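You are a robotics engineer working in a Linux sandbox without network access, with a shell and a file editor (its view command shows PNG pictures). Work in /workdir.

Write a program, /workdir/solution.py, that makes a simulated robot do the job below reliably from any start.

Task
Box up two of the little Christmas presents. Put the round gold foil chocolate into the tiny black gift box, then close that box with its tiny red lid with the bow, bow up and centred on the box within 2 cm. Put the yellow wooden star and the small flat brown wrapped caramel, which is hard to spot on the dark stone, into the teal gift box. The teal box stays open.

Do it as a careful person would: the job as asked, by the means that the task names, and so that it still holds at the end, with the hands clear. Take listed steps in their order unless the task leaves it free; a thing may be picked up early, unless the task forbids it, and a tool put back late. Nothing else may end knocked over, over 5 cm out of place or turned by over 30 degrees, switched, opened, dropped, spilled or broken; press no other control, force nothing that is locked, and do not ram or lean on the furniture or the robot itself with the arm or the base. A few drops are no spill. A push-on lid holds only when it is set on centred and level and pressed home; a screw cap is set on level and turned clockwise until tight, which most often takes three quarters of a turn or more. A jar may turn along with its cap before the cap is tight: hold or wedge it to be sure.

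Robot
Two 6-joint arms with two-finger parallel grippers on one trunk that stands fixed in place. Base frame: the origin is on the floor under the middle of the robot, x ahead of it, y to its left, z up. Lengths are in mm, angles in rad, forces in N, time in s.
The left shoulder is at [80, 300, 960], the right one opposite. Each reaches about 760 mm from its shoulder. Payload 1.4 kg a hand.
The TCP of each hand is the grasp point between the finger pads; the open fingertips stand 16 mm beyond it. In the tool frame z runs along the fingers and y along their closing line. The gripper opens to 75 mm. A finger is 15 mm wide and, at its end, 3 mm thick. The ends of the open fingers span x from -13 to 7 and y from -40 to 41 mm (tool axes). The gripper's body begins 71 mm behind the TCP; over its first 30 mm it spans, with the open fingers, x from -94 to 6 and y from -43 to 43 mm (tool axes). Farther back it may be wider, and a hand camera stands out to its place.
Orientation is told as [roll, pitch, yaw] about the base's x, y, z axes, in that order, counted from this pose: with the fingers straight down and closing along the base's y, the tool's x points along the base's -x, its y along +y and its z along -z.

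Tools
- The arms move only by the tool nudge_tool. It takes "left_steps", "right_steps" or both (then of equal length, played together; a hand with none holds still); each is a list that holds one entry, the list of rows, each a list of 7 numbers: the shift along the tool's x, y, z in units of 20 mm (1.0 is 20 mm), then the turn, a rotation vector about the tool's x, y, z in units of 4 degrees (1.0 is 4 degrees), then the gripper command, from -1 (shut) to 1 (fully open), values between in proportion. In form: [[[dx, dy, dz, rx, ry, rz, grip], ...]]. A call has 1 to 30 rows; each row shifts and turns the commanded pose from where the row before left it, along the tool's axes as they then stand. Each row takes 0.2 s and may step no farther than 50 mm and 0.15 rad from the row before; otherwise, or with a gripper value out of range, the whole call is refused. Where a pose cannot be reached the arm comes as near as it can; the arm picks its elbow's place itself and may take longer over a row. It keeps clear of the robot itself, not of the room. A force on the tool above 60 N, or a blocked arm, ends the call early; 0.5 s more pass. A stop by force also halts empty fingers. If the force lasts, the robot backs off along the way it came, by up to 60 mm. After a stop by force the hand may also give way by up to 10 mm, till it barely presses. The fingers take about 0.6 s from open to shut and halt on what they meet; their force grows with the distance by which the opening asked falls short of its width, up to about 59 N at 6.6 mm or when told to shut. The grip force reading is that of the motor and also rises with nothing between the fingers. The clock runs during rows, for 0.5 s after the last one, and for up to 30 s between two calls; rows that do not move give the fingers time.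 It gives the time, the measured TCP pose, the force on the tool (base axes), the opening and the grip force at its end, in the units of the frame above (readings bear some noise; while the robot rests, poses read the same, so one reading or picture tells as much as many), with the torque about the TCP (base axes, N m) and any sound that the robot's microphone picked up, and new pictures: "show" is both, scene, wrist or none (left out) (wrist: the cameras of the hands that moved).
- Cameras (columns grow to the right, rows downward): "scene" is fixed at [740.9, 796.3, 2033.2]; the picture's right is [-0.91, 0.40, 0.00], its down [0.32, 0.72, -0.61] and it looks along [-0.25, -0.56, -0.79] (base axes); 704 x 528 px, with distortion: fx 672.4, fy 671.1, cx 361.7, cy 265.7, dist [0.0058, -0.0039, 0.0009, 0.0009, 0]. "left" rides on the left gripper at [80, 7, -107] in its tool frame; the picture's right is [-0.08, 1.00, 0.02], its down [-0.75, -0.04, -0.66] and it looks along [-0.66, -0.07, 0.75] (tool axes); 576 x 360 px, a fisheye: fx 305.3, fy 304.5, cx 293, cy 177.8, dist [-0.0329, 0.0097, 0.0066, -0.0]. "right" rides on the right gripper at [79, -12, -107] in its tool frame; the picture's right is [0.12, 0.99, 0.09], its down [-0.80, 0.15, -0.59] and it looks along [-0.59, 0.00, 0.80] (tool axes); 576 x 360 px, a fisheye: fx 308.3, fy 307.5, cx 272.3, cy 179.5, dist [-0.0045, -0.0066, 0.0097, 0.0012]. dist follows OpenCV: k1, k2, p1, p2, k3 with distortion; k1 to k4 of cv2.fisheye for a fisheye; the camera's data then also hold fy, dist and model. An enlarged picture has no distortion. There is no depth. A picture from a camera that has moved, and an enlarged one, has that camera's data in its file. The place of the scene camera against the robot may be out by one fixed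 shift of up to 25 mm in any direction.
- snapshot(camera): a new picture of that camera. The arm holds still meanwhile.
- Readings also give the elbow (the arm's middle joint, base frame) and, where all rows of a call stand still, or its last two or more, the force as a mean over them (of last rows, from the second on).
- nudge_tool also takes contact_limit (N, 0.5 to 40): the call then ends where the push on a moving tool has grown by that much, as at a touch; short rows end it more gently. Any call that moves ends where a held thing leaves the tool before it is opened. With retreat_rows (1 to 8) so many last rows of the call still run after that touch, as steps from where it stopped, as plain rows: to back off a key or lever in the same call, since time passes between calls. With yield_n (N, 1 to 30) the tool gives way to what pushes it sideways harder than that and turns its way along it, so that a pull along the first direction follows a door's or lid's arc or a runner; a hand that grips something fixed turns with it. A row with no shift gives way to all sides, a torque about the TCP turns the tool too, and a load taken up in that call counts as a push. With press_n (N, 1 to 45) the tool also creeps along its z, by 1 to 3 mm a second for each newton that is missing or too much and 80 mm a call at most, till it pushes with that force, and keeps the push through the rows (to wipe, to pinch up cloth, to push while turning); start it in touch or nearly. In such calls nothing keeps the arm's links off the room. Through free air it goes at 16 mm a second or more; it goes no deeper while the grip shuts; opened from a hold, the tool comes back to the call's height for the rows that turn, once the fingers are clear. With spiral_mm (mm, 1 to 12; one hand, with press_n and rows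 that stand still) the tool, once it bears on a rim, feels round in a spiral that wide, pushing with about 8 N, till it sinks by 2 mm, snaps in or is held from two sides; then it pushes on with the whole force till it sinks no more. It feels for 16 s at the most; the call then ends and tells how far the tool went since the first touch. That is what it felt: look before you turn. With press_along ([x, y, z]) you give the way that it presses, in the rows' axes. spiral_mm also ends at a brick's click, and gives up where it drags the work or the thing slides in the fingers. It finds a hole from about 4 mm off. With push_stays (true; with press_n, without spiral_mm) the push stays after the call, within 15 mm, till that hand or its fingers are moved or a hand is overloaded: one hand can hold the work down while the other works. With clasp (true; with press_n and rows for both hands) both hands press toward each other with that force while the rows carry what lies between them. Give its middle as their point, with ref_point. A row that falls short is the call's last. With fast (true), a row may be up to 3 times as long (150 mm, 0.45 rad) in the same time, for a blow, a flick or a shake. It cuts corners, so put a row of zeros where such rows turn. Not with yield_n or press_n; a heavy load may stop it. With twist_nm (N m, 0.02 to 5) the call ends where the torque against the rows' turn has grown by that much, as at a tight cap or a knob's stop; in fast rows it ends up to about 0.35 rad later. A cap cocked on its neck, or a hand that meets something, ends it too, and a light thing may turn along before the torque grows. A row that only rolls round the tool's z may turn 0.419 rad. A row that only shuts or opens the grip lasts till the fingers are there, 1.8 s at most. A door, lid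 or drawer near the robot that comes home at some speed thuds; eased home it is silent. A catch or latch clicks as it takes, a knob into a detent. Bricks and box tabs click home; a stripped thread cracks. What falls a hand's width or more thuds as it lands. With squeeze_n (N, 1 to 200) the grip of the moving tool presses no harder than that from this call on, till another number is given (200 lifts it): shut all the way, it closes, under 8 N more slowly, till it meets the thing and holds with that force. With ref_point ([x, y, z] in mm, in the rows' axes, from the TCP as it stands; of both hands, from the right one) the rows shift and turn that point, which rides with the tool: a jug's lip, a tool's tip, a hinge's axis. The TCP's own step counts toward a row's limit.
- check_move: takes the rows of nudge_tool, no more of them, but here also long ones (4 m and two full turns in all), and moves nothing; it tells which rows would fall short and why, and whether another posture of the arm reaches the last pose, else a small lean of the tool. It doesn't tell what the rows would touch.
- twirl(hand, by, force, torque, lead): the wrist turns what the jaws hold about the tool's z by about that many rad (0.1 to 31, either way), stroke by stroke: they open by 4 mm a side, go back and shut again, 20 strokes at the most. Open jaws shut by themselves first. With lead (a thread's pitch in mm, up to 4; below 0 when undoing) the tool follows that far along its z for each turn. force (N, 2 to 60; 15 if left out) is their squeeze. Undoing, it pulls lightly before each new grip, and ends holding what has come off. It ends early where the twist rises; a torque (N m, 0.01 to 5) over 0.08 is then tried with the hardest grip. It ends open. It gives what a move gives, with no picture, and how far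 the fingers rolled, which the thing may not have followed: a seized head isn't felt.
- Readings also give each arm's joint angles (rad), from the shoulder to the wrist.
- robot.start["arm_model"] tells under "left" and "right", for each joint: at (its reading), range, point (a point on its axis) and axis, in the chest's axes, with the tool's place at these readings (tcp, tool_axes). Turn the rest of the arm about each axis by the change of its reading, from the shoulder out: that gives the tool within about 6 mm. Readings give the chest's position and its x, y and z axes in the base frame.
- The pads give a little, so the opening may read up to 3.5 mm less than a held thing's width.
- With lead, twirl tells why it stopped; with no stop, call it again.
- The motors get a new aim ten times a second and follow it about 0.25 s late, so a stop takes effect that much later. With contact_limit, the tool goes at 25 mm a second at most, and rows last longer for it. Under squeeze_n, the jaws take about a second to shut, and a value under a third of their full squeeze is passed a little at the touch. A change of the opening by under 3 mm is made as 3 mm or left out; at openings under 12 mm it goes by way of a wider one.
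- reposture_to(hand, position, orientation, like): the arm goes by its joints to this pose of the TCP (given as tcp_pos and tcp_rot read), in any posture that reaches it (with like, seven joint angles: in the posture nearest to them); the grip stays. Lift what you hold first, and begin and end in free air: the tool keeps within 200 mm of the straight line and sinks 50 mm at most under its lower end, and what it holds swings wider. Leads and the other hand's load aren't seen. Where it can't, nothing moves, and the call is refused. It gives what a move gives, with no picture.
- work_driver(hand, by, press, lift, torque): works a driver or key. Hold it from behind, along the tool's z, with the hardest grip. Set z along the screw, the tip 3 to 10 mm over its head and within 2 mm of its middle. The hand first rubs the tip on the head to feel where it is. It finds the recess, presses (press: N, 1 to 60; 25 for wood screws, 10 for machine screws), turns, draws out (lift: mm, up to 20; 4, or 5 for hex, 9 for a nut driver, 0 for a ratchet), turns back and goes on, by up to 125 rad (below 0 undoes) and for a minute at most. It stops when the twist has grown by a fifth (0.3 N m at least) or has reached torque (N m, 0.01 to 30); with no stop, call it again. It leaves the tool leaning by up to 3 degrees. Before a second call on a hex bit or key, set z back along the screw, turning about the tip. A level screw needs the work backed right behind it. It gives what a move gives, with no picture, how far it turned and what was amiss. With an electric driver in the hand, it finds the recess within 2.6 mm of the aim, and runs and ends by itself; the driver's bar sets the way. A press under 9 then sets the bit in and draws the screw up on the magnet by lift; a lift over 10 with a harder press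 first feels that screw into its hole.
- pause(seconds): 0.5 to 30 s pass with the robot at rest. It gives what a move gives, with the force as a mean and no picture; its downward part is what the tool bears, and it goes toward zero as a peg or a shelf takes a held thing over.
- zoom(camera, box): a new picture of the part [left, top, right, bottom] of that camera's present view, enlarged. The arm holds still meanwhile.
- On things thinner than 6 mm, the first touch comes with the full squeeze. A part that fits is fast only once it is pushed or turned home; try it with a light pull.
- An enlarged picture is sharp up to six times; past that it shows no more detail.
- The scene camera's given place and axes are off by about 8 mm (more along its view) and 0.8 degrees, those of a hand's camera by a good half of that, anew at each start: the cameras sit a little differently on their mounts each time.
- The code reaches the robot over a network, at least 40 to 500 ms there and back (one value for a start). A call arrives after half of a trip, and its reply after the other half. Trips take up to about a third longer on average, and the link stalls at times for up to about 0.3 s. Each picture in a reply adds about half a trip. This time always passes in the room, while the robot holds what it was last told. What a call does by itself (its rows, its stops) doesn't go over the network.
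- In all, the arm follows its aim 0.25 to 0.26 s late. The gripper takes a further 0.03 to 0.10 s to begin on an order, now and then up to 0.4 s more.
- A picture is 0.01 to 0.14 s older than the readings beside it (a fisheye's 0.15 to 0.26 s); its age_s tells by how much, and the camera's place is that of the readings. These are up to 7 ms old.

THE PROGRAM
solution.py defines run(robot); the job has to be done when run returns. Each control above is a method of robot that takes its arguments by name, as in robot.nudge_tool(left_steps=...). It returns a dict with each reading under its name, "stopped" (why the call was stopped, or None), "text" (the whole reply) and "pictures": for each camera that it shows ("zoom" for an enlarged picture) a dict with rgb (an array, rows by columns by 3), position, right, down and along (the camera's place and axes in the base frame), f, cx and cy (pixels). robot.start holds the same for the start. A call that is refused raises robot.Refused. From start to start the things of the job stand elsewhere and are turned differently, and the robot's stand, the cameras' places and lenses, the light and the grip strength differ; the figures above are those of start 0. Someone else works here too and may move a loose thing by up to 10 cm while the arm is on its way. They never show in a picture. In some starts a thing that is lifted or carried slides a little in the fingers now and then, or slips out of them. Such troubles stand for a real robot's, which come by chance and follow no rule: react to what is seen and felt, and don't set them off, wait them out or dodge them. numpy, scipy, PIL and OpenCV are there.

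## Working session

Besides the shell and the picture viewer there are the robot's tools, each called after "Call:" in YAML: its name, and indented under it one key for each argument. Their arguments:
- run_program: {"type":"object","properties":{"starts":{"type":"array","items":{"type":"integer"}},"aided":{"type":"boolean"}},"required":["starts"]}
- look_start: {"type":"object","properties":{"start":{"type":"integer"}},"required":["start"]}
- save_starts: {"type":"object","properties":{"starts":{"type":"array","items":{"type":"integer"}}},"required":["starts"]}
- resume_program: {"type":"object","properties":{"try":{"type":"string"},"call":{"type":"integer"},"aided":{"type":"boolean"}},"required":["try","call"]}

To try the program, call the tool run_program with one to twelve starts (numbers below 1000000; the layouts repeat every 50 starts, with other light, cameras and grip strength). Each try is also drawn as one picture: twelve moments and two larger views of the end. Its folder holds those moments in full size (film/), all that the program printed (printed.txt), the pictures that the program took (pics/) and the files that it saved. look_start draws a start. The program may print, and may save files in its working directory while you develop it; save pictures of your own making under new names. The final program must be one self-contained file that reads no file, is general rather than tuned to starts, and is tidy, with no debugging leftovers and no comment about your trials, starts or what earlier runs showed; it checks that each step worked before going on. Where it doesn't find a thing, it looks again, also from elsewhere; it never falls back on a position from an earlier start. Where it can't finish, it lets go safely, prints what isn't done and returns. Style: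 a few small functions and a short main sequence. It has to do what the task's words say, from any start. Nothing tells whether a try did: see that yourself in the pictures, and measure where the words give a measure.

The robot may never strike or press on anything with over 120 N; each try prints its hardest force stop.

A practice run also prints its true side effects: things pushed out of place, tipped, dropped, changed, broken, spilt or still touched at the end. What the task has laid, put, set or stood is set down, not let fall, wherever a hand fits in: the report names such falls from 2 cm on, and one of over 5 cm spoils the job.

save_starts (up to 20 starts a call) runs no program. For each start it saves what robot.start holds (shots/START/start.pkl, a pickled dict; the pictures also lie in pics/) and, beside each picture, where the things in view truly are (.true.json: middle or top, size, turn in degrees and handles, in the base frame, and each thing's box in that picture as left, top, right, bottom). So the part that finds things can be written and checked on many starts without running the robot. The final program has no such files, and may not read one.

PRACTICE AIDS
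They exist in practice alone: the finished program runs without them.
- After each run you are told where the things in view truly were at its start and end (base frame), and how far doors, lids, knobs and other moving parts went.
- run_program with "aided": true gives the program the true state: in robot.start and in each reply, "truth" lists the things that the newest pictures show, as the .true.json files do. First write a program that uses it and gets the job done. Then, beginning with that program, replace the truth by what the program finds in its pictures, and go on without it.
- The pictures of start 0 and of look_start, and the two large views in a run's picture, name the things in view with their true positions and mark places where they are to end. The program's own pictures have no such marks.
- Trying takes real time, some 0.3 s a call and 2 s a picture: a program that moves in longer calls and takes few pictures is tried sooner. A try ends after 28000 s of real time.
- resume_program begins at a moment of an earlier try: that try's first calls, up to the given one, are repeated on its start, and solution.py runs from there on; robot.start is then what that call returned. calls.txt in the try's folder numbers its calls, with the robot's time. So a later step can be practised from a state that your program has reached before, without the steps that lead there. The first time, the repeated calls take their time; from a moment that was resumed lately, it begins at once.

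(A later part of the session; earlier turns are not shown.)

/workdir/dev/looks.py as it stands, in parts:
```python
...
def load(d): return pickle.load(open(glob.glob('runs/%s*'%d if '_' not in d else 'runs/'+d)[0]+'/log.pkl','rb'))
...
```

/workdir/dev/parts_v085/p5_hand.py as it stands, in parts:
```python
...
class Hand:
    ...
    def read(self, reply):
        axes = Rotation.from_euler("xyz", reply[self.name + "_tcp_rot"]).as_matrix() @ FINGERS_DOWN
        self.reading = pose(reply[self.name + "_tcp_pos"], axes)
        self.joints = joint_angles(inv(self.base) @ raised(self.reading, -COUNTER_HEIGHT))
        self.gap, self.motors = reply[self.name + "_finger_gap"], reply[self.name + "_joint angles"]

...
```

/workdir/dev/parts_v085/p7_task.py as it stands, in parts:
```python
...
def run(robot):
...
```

Call:
run_program:
  starts: [545,2001,2106,2211,2316,2420,2524,2629,2733,2838,2942,3046]

```text
start 545: the program ran to its end; ended at 373 s after 233 calls; force stops 0; side effects: none; picture: runs/085_start545/film.png
truly, at the start (base frame, mm): foil chocolate middle [543.0, -170.0, 914.0], turned -172.0 degrees; small gift box middle [661.0, -415.0, 919.0], turned 1.0 degrees; lid with a bow middle [613.0, -151.0, 915.0], turned 163.0 degrees; wooden star middle [519.0, 382.0, 913.0], turned -173.0 degrees; gift box middle [733.0, 114.0, 936.0], turned 145.0 degrees; wrapped caramel middle [522.0, 230.0, 915.0], turned 35.0 degrees; mug middle [721.0, 344.0, 954.0], turned -64.0 degrees; front packing tape middle [751.0, -310.0, 990.0], turned -88.0 degrees; marker pen middle [803.0, -111.0, 914.0], turned -98.0 degrees
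truly, at the end (base frame, mm): foil chocolate middle [666.0, -417.0, 918.0], turned -148.0 degrees; small gift box middle [658.0, -420.0, 919.0], turned 10.0 degrees; lid with a bow middle [658.0, -420.0, 942.0], turned -172.0 degrees; wooden star middle [739.0, 109.0, 917.0], turned 151.0 degrees; gift box middle [733.0, 114.0, 936.0], turned 145.0 degrees; wrapped caramel middle [746.0, 134.0, 936.0], turned -125.0 degrees
truly, parts that move: top kitchen chest drawer slides from 0 (shut) to 585 (open) mm: 0 at the start, 0 to 0 on the way, 0 at the end; second kitchen chest drawer slides from 0 (shut) to 585 (open) mm: 0 at the start, 0 to 0 on the way, 0 at the end

start 2001: the program ran to its end; ended at 398 s after 266 calls; force stops 0; side effects: none; picture: runs/085_start2001/film.png
truly, at the start (base frame, mm): foil chocolate middle [714.0, -298.0, 925.0], turned -177.0 degrees; small gift box middle [603.0, -65.0, 930.0], turned 114.0 degrees; lid with a bow middle [659.0, -400.0, 926.0], turned -34.0 degrees; wooden star middle [569.0, 319.0, 924.0], turned 111.0 degrees; gift box middle [696.0, 118.0, 947.0], turned 14.0 degrees; wrapped caramel middle [525.0, 126.0, 926.0], turned -39.0 degrees; front packing tape middle [793.0, -362.0, 1001.0], turned -84.0 degrees; mug middle [738.0, 307.0, 965.0], turned -148.0 degrees; marker pen middle [831.0, -159.0, 925.0], turned -94.0 degrees
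truly, at the end (base frame, mm): foil chocolate middle [592.0, -78.0, 929.0], turned -165.0 degrees; small gift box middle [593.0, -81.0, 930.0], turned 111.0 degrees; lid with a bow middle [590.0, -83.0, 953.0], turned -74.0 degrees; wooden star middle [688.0, 116.0, 928.0], turned 144.0 degrees; gift box middle [696.0, 118.0, 947.0], turned 14.0 degrees; wrapped caramel middle [699.0, 104.0, 946.0], turned -93.0 degrees
truly, parts that move: top kitchen chest drawer slides from 0 (shut) to 585 (open) mm: 0 at the start, 0 to 0 on the way, 0 at the end; second kitchen chest drawer slides from 0 (shut) to 585 (open) mm: 0 at the start, 0 to 0 on the way, 0 at the end

start 2106: the program ran to its end; ended at 407 s after 279 calls; force stops 0; side effects: none; picture: runs/085_start2106/film.png
truly, at the start (base frame, mm): foil chocolate middle [571.0, -342.0, 909.0], turned 16.0 degrees; small gift box middle [425.0, -180.0, 914.0], turned -49.0 degrees; lid with a bow middle [414.0, 192.0, 910.0], turned 23.0 degrees; wooden star middle [539.0, -399.0, 909.0], turned 21.0 degrees; gift box middle [635.0, 60.0, 932.0], turned -7.0 degrees; wrapped caramel middle [419.0, -88.0, 910.0], turned -170.0 degrees; front packing tape middle [643.0, -378.0, 986.0], turned -89.0 degrees; mug middle [694.0, 288.0, 950.0], turned -122.0 degrees; marker pen middle [699.0, -179.0, 909.0], turned -99.0 degrees; top kitchen chest drawer middle [651.0, -80.0, 769.0], slid to 0.0 (shut 0.0, open 585.0); plastic cup middle [694.0, 504.0, 800.0], turned -84.0 degrees
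truly, at the end (base frame, mm): foil chocolate middle [427.0, -179.0, 913.0], turned 71.0 degrees; small gift box middle [425.0, -180.0, 914.0], turned -49.0 degrees; lid with a bow middle [424.0, -180.0, 935.0], turned -49.0 degrees; wooden star middle [624.0, 59.0, 913.0], turned 138.0 degrees; gift box middle [635.0, 60.0, 932.0], turned -6.0 degrees; wrapped caramel middle [629.0, 52.0, 930.0], turned -124.0 degrees
truly, parts that move: top kitchen chest drawer slides from 0 (shut) to 585 (open) mm: 0 at the start, 0 to 0 on the way, 0 at the end; second kitchen chest drawer slides from 0 (shut) to 585 (open) mm: 0 at the start, 0 to 0 on the way, 0 at the end

start 2211: the program ran to its end; ended at 319 s after 212 calls; force stops 0; side effects: none; picture: runs/085_start2211/film.png
truly, at the start (base frame, mm): foil chocolate middle [604.0, 6.0, 924.0], turned -18.0 degrees; small gift box middle [499.0, -344.0, 928.0], turned 40.0 degrees; lid with a bow middle [668.0, -138.0, 925.0], turned -103.0 degrees; wooden star middle [521.0, 373.0, 923.0], turned -172.0 degrees; gift box middle [588.0, 244.0, 946.0], turned 57.0 degrees; wrapped caramel middle [478.0, 51.0, 924.0], turned 162.0 degrees; front packing tape middle [711.0, -298.0, 1000.0], turned -91.0 degrees
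truly, at the end (base frame, mm): foil chocolate middle [501.0, -345.0, 928.0], turned -85.0 degrees; small gift box middle [499.0, -344.0, 928.0], turned 40.0 degrees; lid with a bow middle [499.0, -343.0, 949.0], turned -140.0 degrees; wooden star middle [514.0, 228.0, 927.0], turned 170.0 degrees; gift box middle [515.0, 237.0, 946.0], turned 58.0 degrees; wrapped caramel middle [512.0, 235.0, 944.0], turned 119.0 degrees; box lid middle [548.0, -677.0, 936.0], turned -119.0 degrees
truly, parts that move: top kitchen chest drawer slides from 0 (shut) to 585 (open) mm: 0 at the start, 0 to 0 on the way, 0 at the end; second kitchen chest drawer slides from 0 (shut) to 585 (open) mm: 0 at the start, 0 to 0 on the way, 0 at the end

start 2316: the program ran to its end; ended at 477 s after 316 calls; force stops 0; side effects: none; picture: runs/085_start2316/film.png
truly, at the start (base frame, mm): foil chocolate middle [617.0, -149.0, 927.0], turned -132.0 degrees; small gift box middle [546.0, -246.0, 932.0], turned 140.0 degrees; lid with a bow middle [495.0, 305.0, 928.0], turned 43.0 degrees; wooden star middle [452.0, -309.0, 927.0], turned 68.0 degrees; gift box middle [633.0, 166.0, 950.0], turned 23.0 degrees; wrapped caramel middle [465.0, 84.0, 928.0], turned 142.0 degrees; front packing tape middle [643.0, -311.0, 1004.0], turned -97.0 degrees; marker pen middle [723.0, -121.0, 927.0], turned -107.0 degrees
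truly, at the end (base frame, mm): foil chocolate middle [545.0, -247.0, 931.0], turned -116.0 degrees; small gift box middle [546.0, -246.0, 932.0], turned 140.0 degrees; lid with a bow middle [545.0, -247.0, 955.0], turned -37.0 degrees; wooden star middle [622.0, 170.0, 931.0], turned 78.0 degrees; gift box middle [633.0, 166.0, 950.0], turned 23.0 degrees; wrapped caramel middle [630.0, 166.0, 948.0], turned 84.0 degrees; box lid middle [500.0, -665.0, 940.0], turned -71.0 degrees
truly, parts that move: top kitchen chest drawer slides from 0 (shut) to 585 (open) mm: 0 at the start, 0 to 0 on the way, 0 at the end; second kitchen chest drawer slides from 0 (shut) to 585 (open) mm: 0 at the start, 0 to 0 on the way, 0 at the end

start 2420: the program ran to its end; ended at 391 s after 278 calls; force stops 0; side effects: none; picture: runs/085_start2420/film.png
truly, at the start (base frame, mm): foil chocolate middle [496.0, -60.0, 925.0], turned -135.0 degrees; small gift box middle [535.0, -9.0, 930.0], turned -25.0 degrees; lid with a bow middle [593.0, -253.0, 926.0], turned -25.0 degrees; wooden star middle [475.0, 308.0, 924.0], turned -132.0 degrees; gift box middle [615.0, 156.0, 947.0], turned -16.0 degrees; wrapped caramel middle [467.0, 49.0, 926.0], turned 157.0 degrees; front packing tape middle [632.0, -336.0, 1001.0], turned -96.0 degrees; mug middle [717.0, 262.0, 965.0], turned -87.0 degrees; marker pen middle [713.0, -146.0, 925.0], turned -106.0 degrees; box lid middle [409.0, -658.0, 937.0], turned -108.0 degrees; top kitchen chest drawer middle [677.0, -42.0, 784.0], slid to 0.0 (shut 0.0, open 585.0)
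truly, at the end (base frame, mm): foil chocolate middle [537.0, -10.0, 929.0], turned -79.0 degrees; small gift box middle [535.0, -9.0, 930.0], turned -26.0 degrees; lid with a bow middle [535.0, -7.0, 953.0], turned -23.0 degrees; wooden star middle [618.0, 154.0, 928.0], turned -149.0 degrees; gift box middle [615.0, 156.0, 947.0], turned -16.0 degrees; wrapped caramel middle [621.0, 158.0, 946.0], turned 134.0 degrees; box lid middle [409.0, -658.0, 937.0], turned -108.0 degrees
truly, parts that move: top kitchen chest drawer slides from 0 (shut) to 585 (open) mm: 0 at the start, 0 to 0 on the way, 0 at the end; second kitchen chest drawer slides from 0 (shut) to 585 (open) mm: 0 at the start, 0 to 0 on the way, 0 at the end

start 2524: the program ran to its end; ended at 395 s after 233 calls; force stops 0; side effects: none; picture: runs/085_start2524/film.png
truly, at the start (base frame, mm): foil chocolate middle [545.0, -106.0, 920.0], turned -178.0 degrees; small gift box middle [425.0, -55.0, 925.0], turned 128.0 degrees; lid with a bow middle [437.0, -447.0, 921.0], turned 142.0 degrees; wooden star middle [534.0, 289.0, 919.0], turned -158.0 degrees; gift box middle [458.0, 165.0, 942.0], turned 40.0 degrees; wrapped caramel middle [610.0, 16.0, 921.0], turned 132.0 degrees; front packing tape middle [600.0, -384.0, 996.0], turned -95.0 degrees; mug middle [662.0, 263.0, 960.0], turned -157.0 degrees; box lid middle [433.0, -794.0, 932.0], turned -141.0 degrees
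truly, at the end (base frame, mm): foil chocolate middle [426.0, -56.0, 924.0], turned -166.0 degrees; small gift box middle [425.0, -55.0, 925.0], turned 128.0 degrees; lid with a bow middle [425.0, -55.0, 948.0], turned 129.0 degrees; wooden star middle [460.0, 164.0, 923.0], turned -134.0 degrees; gift box middle [458.0, 165.0, 942.0], turned 40.0 degrees; wrapped caramel middle [457.0, 157.0, 941.0], turned -164.0 degrees; box lid middle [433.0, -794.0, 932.0], turned -141.0 degrees; front packing tape middle [600.0, -384.0, 996.0], turned -95.0 degrees
truly, parts that move: top kitchen chest drawer slides from 0 (shut) to 585 (open) mm: 0 at the start, 0 to 0 on the way, 0 at the end; second kitchen chest drawer slides from 0 (shut) to 585 (open) mm: 0 at the start, 0 to 0 on the way, 0 at the end

start 2629: the program ran to its end; ended at 323 s after 225 calls; force stops 0; side effects: none; picture: runs/085_start2629/film.png
truly, at the start (base frame, mm): foil chocolate middle [517.0, -257.0, 917.0], turned 144.0 degrees; small gift box middle [548.0, -327.0, 922.0], turned -76.0 degrees; lid with a bow middle [446.0, -492.0, 918.0], turned -153.0 degrees; wooden star middle [521.0, 224.0, 916.0], turned -145.0 degrees; gift box middle [548.0, 85.0, 939.0], turned 1.0 degrees; wrapped caramel middle [401.0, -89.0, 918.0], turned 21.0 degrees; front packing tape middle [642.0, -396.0, 993.0], turned -92.0 degrees; marker pen middle [706.0, -200.0, 917.0], turned -102.0 degrees; top kitchen chest drawer middle [663.0, -99.0, 776.0], slid to 0.0 (shut 0.0, open 585.0); mug middle [737.0, 216.0, 957.0], turned -133.0 degrees
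truly, at the end (base frame, mm): small gift box middle [549.0, -327.0, 922.0], turned -76.0 degrees; lid with a bow middle [549.0, -327.0, 943.0], turned -76.0 degrees; wooden star middle [546.0, 88.0, 920.0], turned -71.0 degrees; gift box middle [548.0, 85.0, 939.0], turned 1.0 degrees; wrapped caramel middle [552.0, 86.0, 938.0], turned 62.0 degrees
truly, parts that move: top kitchen chest drawer slides from 0 (shut) to 585 (open) mm: 0 at the start, 0 to 0 on the way, 0 at the end; second kitchen chest drawer slides from 0 (shut) to 585 (open) mm: 0 at the start, 0 to 0 on the way, 0 at the end

start 2733: the program ran to its end; ended at 470 s after 322 calls; force stops 0; side effects: none; picture: runs/085_start2733/film.png
truly, at the start (base frame, mm): foil chocolate middle [415.0, -24.0, 919.0], turned 148.0 degrees; small gift box middle [505.0, 342.0, 924.0], turned -179.0 degrees; lid with a bow middle [588.0, -179.0, 920.0], turned 122.0 degrees; wooden star middle [404.0, -465.0, 919.0], turned 6.0 degrees; gift box middle [577.0, 166.0, 942.0], turned 98.0 degrees; wrapped caramel middle [535.0, -55.0, 920.0], turned 180.0 degrees; front packing tape middle [628.0, -362.0, 996.0], turned -95.0 degrees; marker pen middle [702.0, -169.0, 919.0], turned -105.0 degrees; top kitchen chest drawer middle [664.0, -66.0, 779.0], slid to 0.0 (shut 0.0, open 585.0)
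truly, at the end (base frame, mm): foil chocolate middle [507.0, 343.0, 923.0], turned -136.0 degrees; small gift box middle [505.0, 342.0, 924.0], turned -179.0 degrees; lid with a bow middle [505.0, 345.0, 947.0], turned -177.0 degrees; wooden star middle [613.0, 251.0, 923.0], turned 78.0 degrees; gift box middle [622.0, 250.0, 942.0], turned 96.0 degrees; wrapped caramel middle [625.0, 251.0, 940.0], turned 74.0 degrees; box lid middle [481.0, -684.0, 932.0], turned -92.0 degrees; front packing tape middle [628.0, -362.0, 996.0], turned -95.0 degrees
truly, parts that move: top kitchen chest drawer slides from 0 (shut) to 585 (open) mm: 0 at the start, 0 to 0 on the way, 0 at the end; second kitchen chest drawer slides from 0 (shut) to 585 (open) mm: 0 at the start, 0 to 0 on the way, 0 at the end

start 2838: the program ran to its end; ended at 299 s after 208 calls; force stops 0; side effects: none; picture: runs/085_start2838/film.png
truly, at the start (base frame, mm): foil chocolate middle [457.0, -135.0, 913.0], turned 172.0 degrees; small gift box middle [393.0, -241.0, 918.0], turned -113.0 degrees; lid with a bow middle [515.0, -433.0, 914.0], turned 60.0 degrees; wooden star middle [407.0, 323.0, 912.0], turned 176.0 degrees; gift box middle [417.0, 143.0, 935.0], turned -6.0 degrees; wrapped caramel middle [519.0, -25.0, 914.0], turned 82.0 degrees; box lid middle [411.0, -752.0, 925.0], turned -136.0 degrees; mug middle [645.0, 212.0, 953.0], turned -161.0 degrees; front packing tape middle [597.0, -376.0, 989.0], turned -92.0 degrees
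truly, at the end (base frame, mm): foil chocolate middle [393.0, -242.0, 917.0], turned 152.0 degrees; small gift box middle [393.0, -241.0, 918.0], turned -113.0 degrees; lid with a bow middle [394.0, -242.0, 939.0], turned 67.0 degrees; wooden star middle [415.0, 144.0, 916.0], turned 31.0 degrees; gift box middle [417.0, 143.0, 935.0], turned -6.0 degrees; wrapped caramel middle [416.0, 143.0, 934.0], turned 59.0 degrees; box lid middle [411.0, -752.0, 925.0], turned -136.0 degrees; front packing tape middle [597.0, -376.0, 989.0], turned -92.0 degrees
truly, parts that move: top kitchen chest drawer slides from 0 (shut) to 585 (open) mm: 0 at the start, 0 to 0 on the way, 0 at the end; second kitchen chest drawer slides from 0 (shut) to 585 (open) mm: 0 at the start, 0 to 0 on the way, 0 at the end

start 2942: the program ran to its end; ended at 322 s after 236 calls; force stops 0; side effects: none; picture: runs/085_start2942/film.png
truly, at the start (base frame, mm): foil chocolate middle [478.0, -175.0, 920.0], turned 99.0 degrees; small gift box middle [557.0, -111.0, 925.0], turned -59.0 degrees; lid with a bow middle [570.0, -421.0, 921.0], turned 69.0 degrees; wooden star middle [571.0, 343.0, 919.0], turned 150.0 degrees; gift box middle [656.0, 142.0, 942.0], turned -143.0 degrees; wrapped caramel middle [495.0, -8.0, 921.0], turned -77.0 degrees; front packing tape middle [657.0, -320.0, 996.0], turned -90.0 degrees; box lid middle [486.0, -681.0, 932.0], turned -128.0 degrees; marker pen middle [716.0, -123.0, 920.0], turned -100.0 degrees
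truly, at the end (base frame, mm): foil chocolate middle [558.0, -110.0, 924.0], turned 115.0 degrees; small gift box middle [557.0, -111.0, 925.0], turned -59.0 degrees; lid with a bow middle [557.0, -110.0, 948.0], turned 121.0 degrees; wooden star middle [644.0, 141.0, 923.0], turned 147.0 degrees; gift box middle [655.0, 143.0, 942.0], turned -144.0 degrees; wrapped caramel middle [654.0, 140.0, 941.0], turned -88.0 degrees; box lid middle [486.0, -681.0, 932.0], turned -128.0 degrees
truly, parts that move: top kitchen chest drawer slides from 0 (shut) to 585 (open) mm: 0 at the start, 0 to 0 on the way, 0 at the end; second kitchen chest drawer slides from 0 (shut) to 585 (open) mm: 0 at the start, 0 to 0 on the way, 0 at the end
Setback: the lid is not where it was

start 3046: the program ran to its end; ended at 355 s after 212 calls; force stops 0; side effects: none; picture: runs/085_start3046/film.png
truly, at the start (base frame, mm): foil chocolate middle [622.0, -39.0, 915.0], turned 137.0 degrees; small gift box middle [618.0, -317.0, 920.0], turned 124.0 degrees; lid with a bow middle [551.0, -26.0, 916.0], turned -91.0 degrees; wooden star middle [502.0, 422.0, 915.0], turned 157.0 degrees; gift box middle [577.0, 315.0, 938.0], turned -98.0 degrees; wrapped caramel middle [675.0, 166.0, 916.0], turned 97.0 degrees; box lid middle [632.0, -518.0, 928.0], turned -49.0 degrees; mug middle [728.0, 378.0, 956.0], turned -153.0 degrees; front packing tape middle [748.0, -208.0, 992.0], turned -87.0 degrees; teaspoon middle [810.0, 262.0, 912.0], turned -154.0 degrees; top kitchen chest drawer middle [742.0, 90.0, 775.0], slid to 0.0 (shut 0.0, open 585.0)
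truly, at the end (base frame, mm): foil chocolate middle [617.0, -317.0, 919.0], turned 161.0 degrees; small gift box middle [618.0, -317.0, 920.0], turned 124.0 degrees; lid with a bow middle [617.0, -317.0, 941.0], turned -56.0 degrees; wooden star middle [572.0, 316.0, 919.0], turned 88.0 degrees; gift box middle [577.0, 315.0, 938.0], turned -97.0 degrees; wrapped caramel middle [578.0, 313.0, 936.0], turned 146.0 degrees
truly, parts that move: top kitchen chest drawer slides from 0 (shut) to 585 (open) mm: 0 at the start, 0 to 0 on the way, 0 at the end; second kitchen chest drawer slides from 0 (shut) to 585 (open) mm: 0 at the start, 0 to 0 on the way, 0 at the end
```

View /workdir/runs/085_start545/film.png

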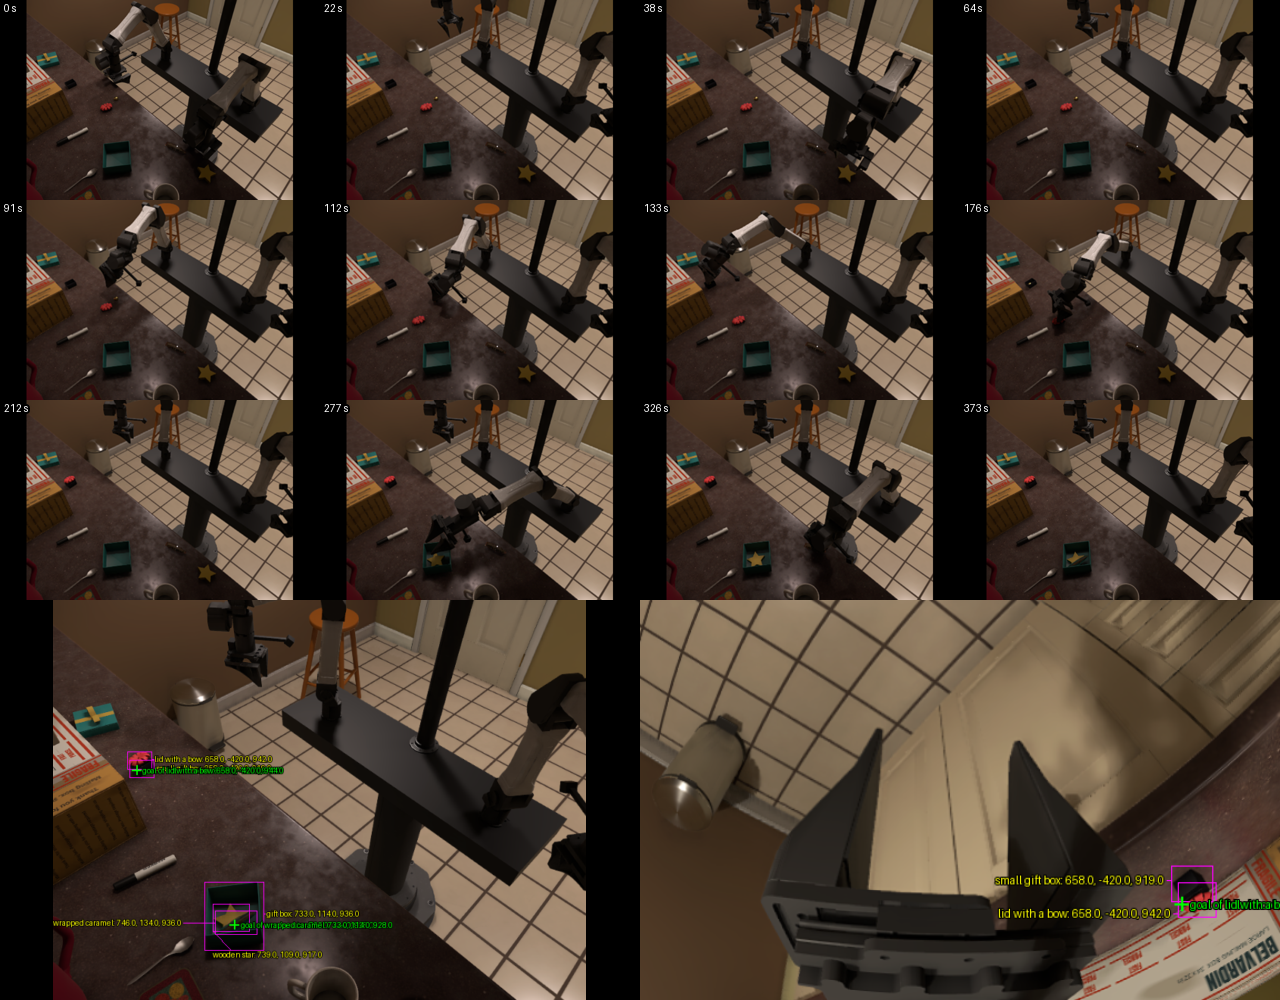

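```bash
cd /workdir && ls runs/085_start545 runs/085_start545/film && ls runs/085_start545/pics | tail -30 && for d in runs/085_*; do echo $d; cat $d/printed.txt; done; cat dev/scene.py
```

```text
runs/085_start545:
calls.txt
film
film.png
pics
printed.txt
solution.py

runs/085_start545/film:
00_0s.png
01_22s.png
02_38s.png
03_64s.png
04_91s.png
05_112s.png
06_133s.png
07_176s.png
08_212s.png
09_277s.png
10_326s.png
11_373s.png
236_zoom.json
236_zoom.png
238_zoom.json
238_zoom.png
239_zoom.json
239_zoom.png
241_zoom.json
241_zoom.png
243_zoom.json
243_zoom.png
244_zoom.json
244_zoom.png
259_zoom.json
259_zoom.png
260_zoom.json
260_zoom.png
261_zoom.json
261_zoom.png
262_zoom.json
262_zoom.png
263_zoom.json
263_zoom.png
264_zoom.json
264_zoom.png
265_zoom.json
265_zoom.png
266_zoom.json
266_zoom.png
267_zoom.json
267_zoom.png
runs/085_start2001
runs/085_start2106
runs/085_start2211
runs/085_start2316
runs/085_start2420
runs/085_start2524
runs/085_start2629
runs/085_start2733
runs/085_start2838
runs/085_start2942
Setback: the lid is not where it was
runs/085_start3046
runs/085_start545
import sys; sys.path.insert(0,'dev')
from cmp import *
def scene(L,k):
    S=L['scenes'][k]; return View(cv2.imdecode(S['jpg'],1),S['lens'],S['place']),{BY[n]:p for n,p in S['places'].items()}
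def counter(v):
    C=Counter.__new__(Counter); C.matched=np.zeros((0,3)); C.adopt(v); return C
if __name__=='__main__':
  ims=[]
  for a in sys.argv[1:]:
    r,k=a.split(':'); v,P=scene(load(r),int(k)); C=counter(v); im=gam(v.from_above(MAP_CORNER,MAP_SIZE,1)); cl=C.clutter(P)
    im[cv2.morphologyEx(C.bare,cv2.MORPH_GRADIENT,disc(1))>0]=(0,255,0)
    for h,c in ((10,(255,0,0)),(50,(0,255,255)),(120,(0,0,255))): im[cv2.morphologyEx(np.uint8(cl>h),cv2.MORPH_GRADIENT,disc(1))>0]=c
    for s,p in P.items(): cv2.circle(im,(p[:2,3]-MAP_CORNER).astype(int),6,(255,0,255),-1)
    ims.append(cv2.resize(np.rot90(im,-1),None,fx=.6,fy=.6,interpolation=cv2.INTER_AREA))
  mont(ims,2,'view/a.png')
```

```bash
cd /workdir && cat runs/085_start545/pics/267_zoom.json | head -c 900; echo; cat > dev/ends.py <<'E'
import sys,json,glob,cv2,numpy as np
def crop(run,point,half):
    files=sorted(glob.glob(f'runs/{run}/pics/*_zoom.json'))[::-1]
    tiles=[]
    for f in files:
        c=json.load(open(f)); c=c.get('camera',c) if isinstance(c.get('camera'),dict) else c
        if c['position'][2]<1500 or any(abs(c['cx']-t['cx'])+abs(c['cy']-t['cy'])<1 for t,_ in tiles): break
        tiles.append((c,cv2.imread(f[:-4]+'png')))
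    out=np.zeros((300,300,3),np.uint8)
    for c,im in tiles:
        d=np.array(point)-c['position']; z=d@c['along']; u=c['f']*(d@c['right'])/z+c['cx']; v=c['f']*(d@c['down'])/z+c['cy']
        s=150/(half*c['f']/z)
        cv2.warpAffine(cv2.copyMakeBorder(im,1,1,1,1,cv2.BORDER_REPLICATE),np.array([[s,0,150-s*(u+1)],[0,s,150-s*(v+1)]]),(300,300),out,cv2.INTER_LINEAR,cv2.BORDER_TRANSPARENT)
    out=np.uint8(255*(out/255)**0.6)
    cv2.putText(out,run.split('start')[1],(4,16),0,.55,(255,255,255),1)
    return out
def sheet(ends,name):
    ims=[crop(r,p,h) for r,(a,b) in ends.items() for p,h in ((a,70),(b,105))]
    while len(ims)%6: ims.append(0*ims[0])
    cv2.imwrite(name,np.vstack([np.hstack(ims[i:i+6]) for i in range(0,len(ims),6)]))
if __name__=='__main__':
    E={545:((658,-420,935),(733,114,940)),2001:((593,-81,945),(696,118,950)),2106:((425,-180,930),(635,60,935)),2211:((499,-344,940),(515,237,950)),2316:((546,-246,945),(633,166,955)),2420:((535,-9,945),(615,156,950)),2524:((425,-55,940),(458,165,945)),2629:((549,-327,935),(548,85,943)),2733:((505,342,940),(622,250,946)),2838:((393,-241,930),(417,143,940)),2942:((557,-111,940),(655,143,946)),3046:((618,-317,935),(577,315,942))}
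    sheet({f'085_start{k}':v for k,v in E.items()},'view/ends085.png')
E
python3 dev/ends.py
```

```text
{"position": [903.3, 510.4, 1738.1], "right": [-0.7217, 0.6922, 0.0], "down": [0.5063, 0.5279, -0.6819], "along": [-0.472, -0.4921, -0.7315], "f": 2239.4, "cx": -719.5, "cy": -515.9, "age_s": 0.042}
```

View /workdir/view/ends085.png

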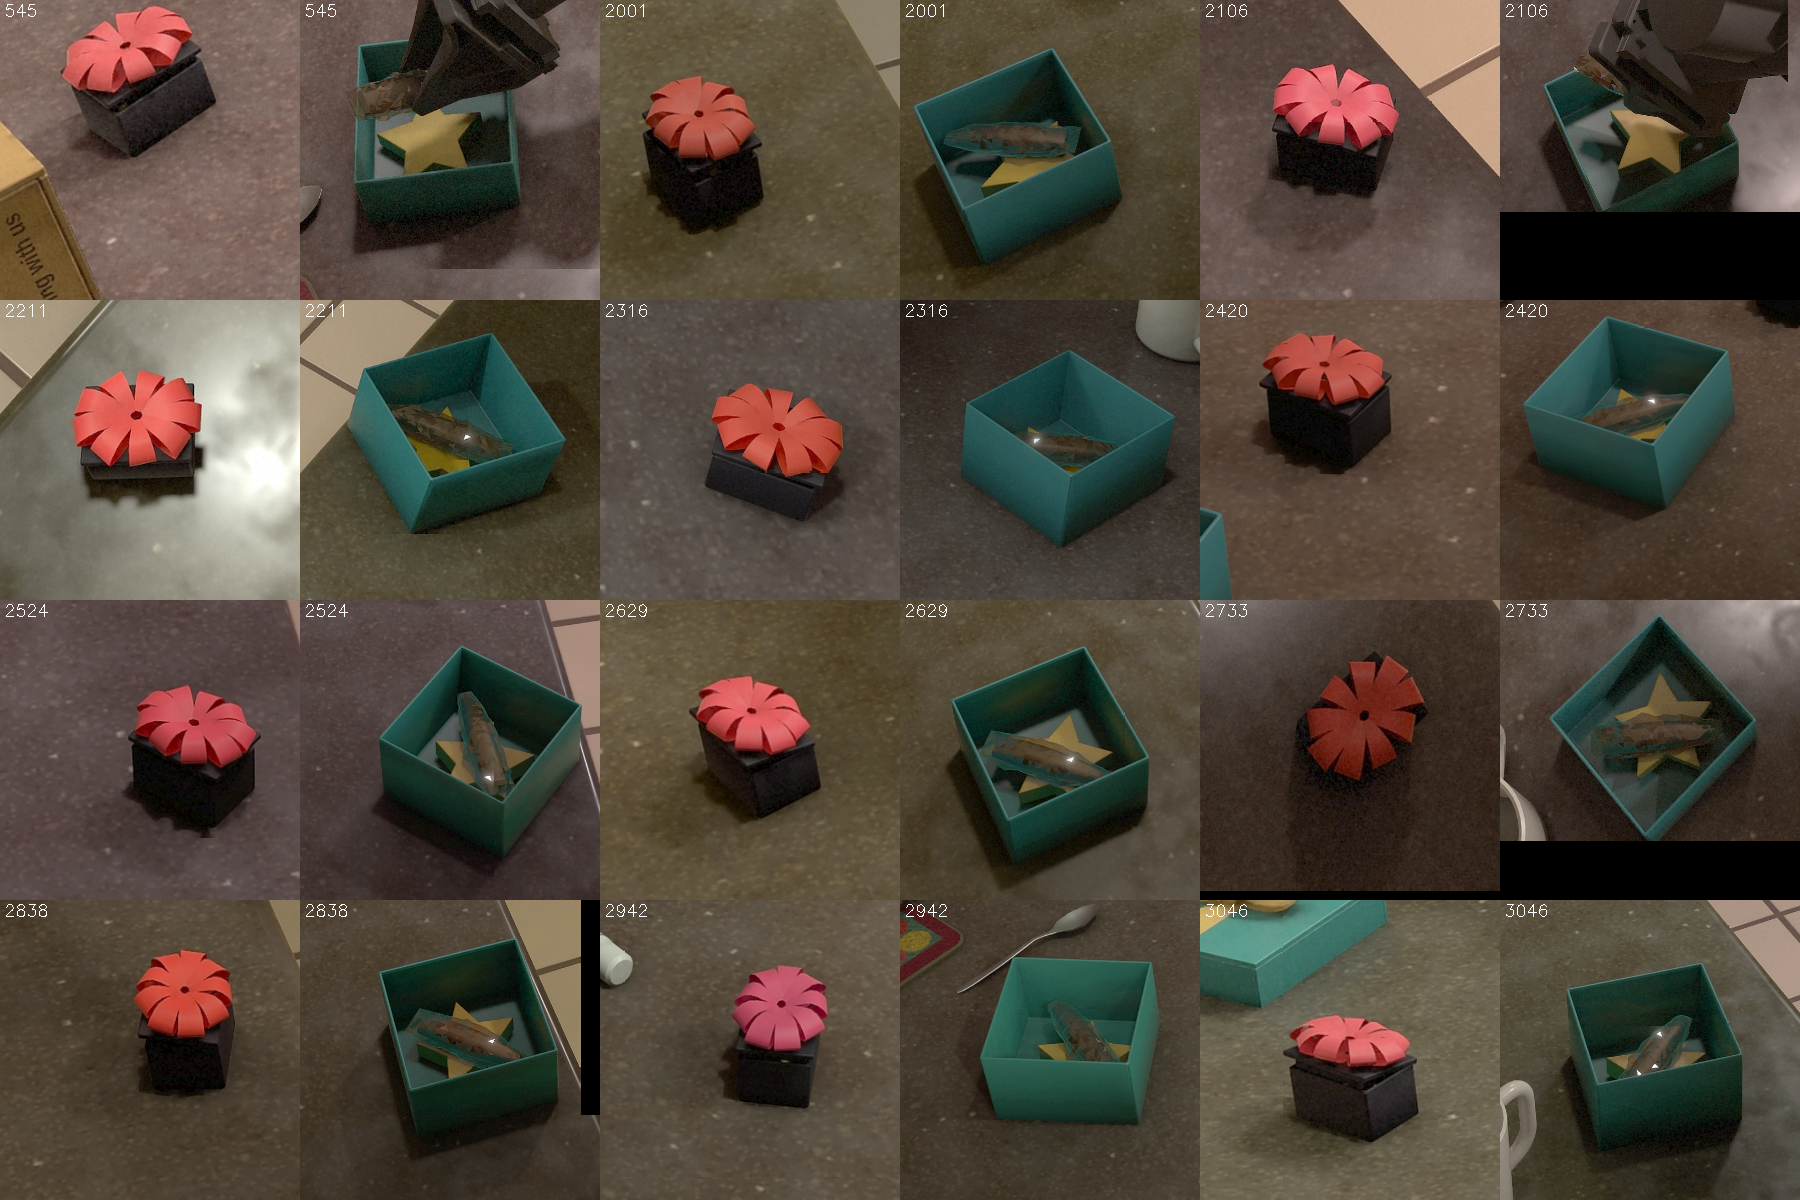

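```bash
cd /workdir && python3 - <<'E'
s=open('dev/ends.py').read()
s=s.replace("        tiles.append(","        n=int(f.split('/')[-1][:3])\n        if tiles and n!=prev-1: break\n        prev=n\n        tiles.append(").replace("for c,im in tiles:","for c,im in tiles[::-1]:")
open('dev/ends.py','w').write(s)
import sys; sys.path.insert(0,'dev')
from ends import *
sheet({'085_start545':((658,-420,935),(733,114,940)),'085_start2106':((425,-180,930),(635,60,935))},'view/ends085b.png')
E
```

```text
(no output)
```

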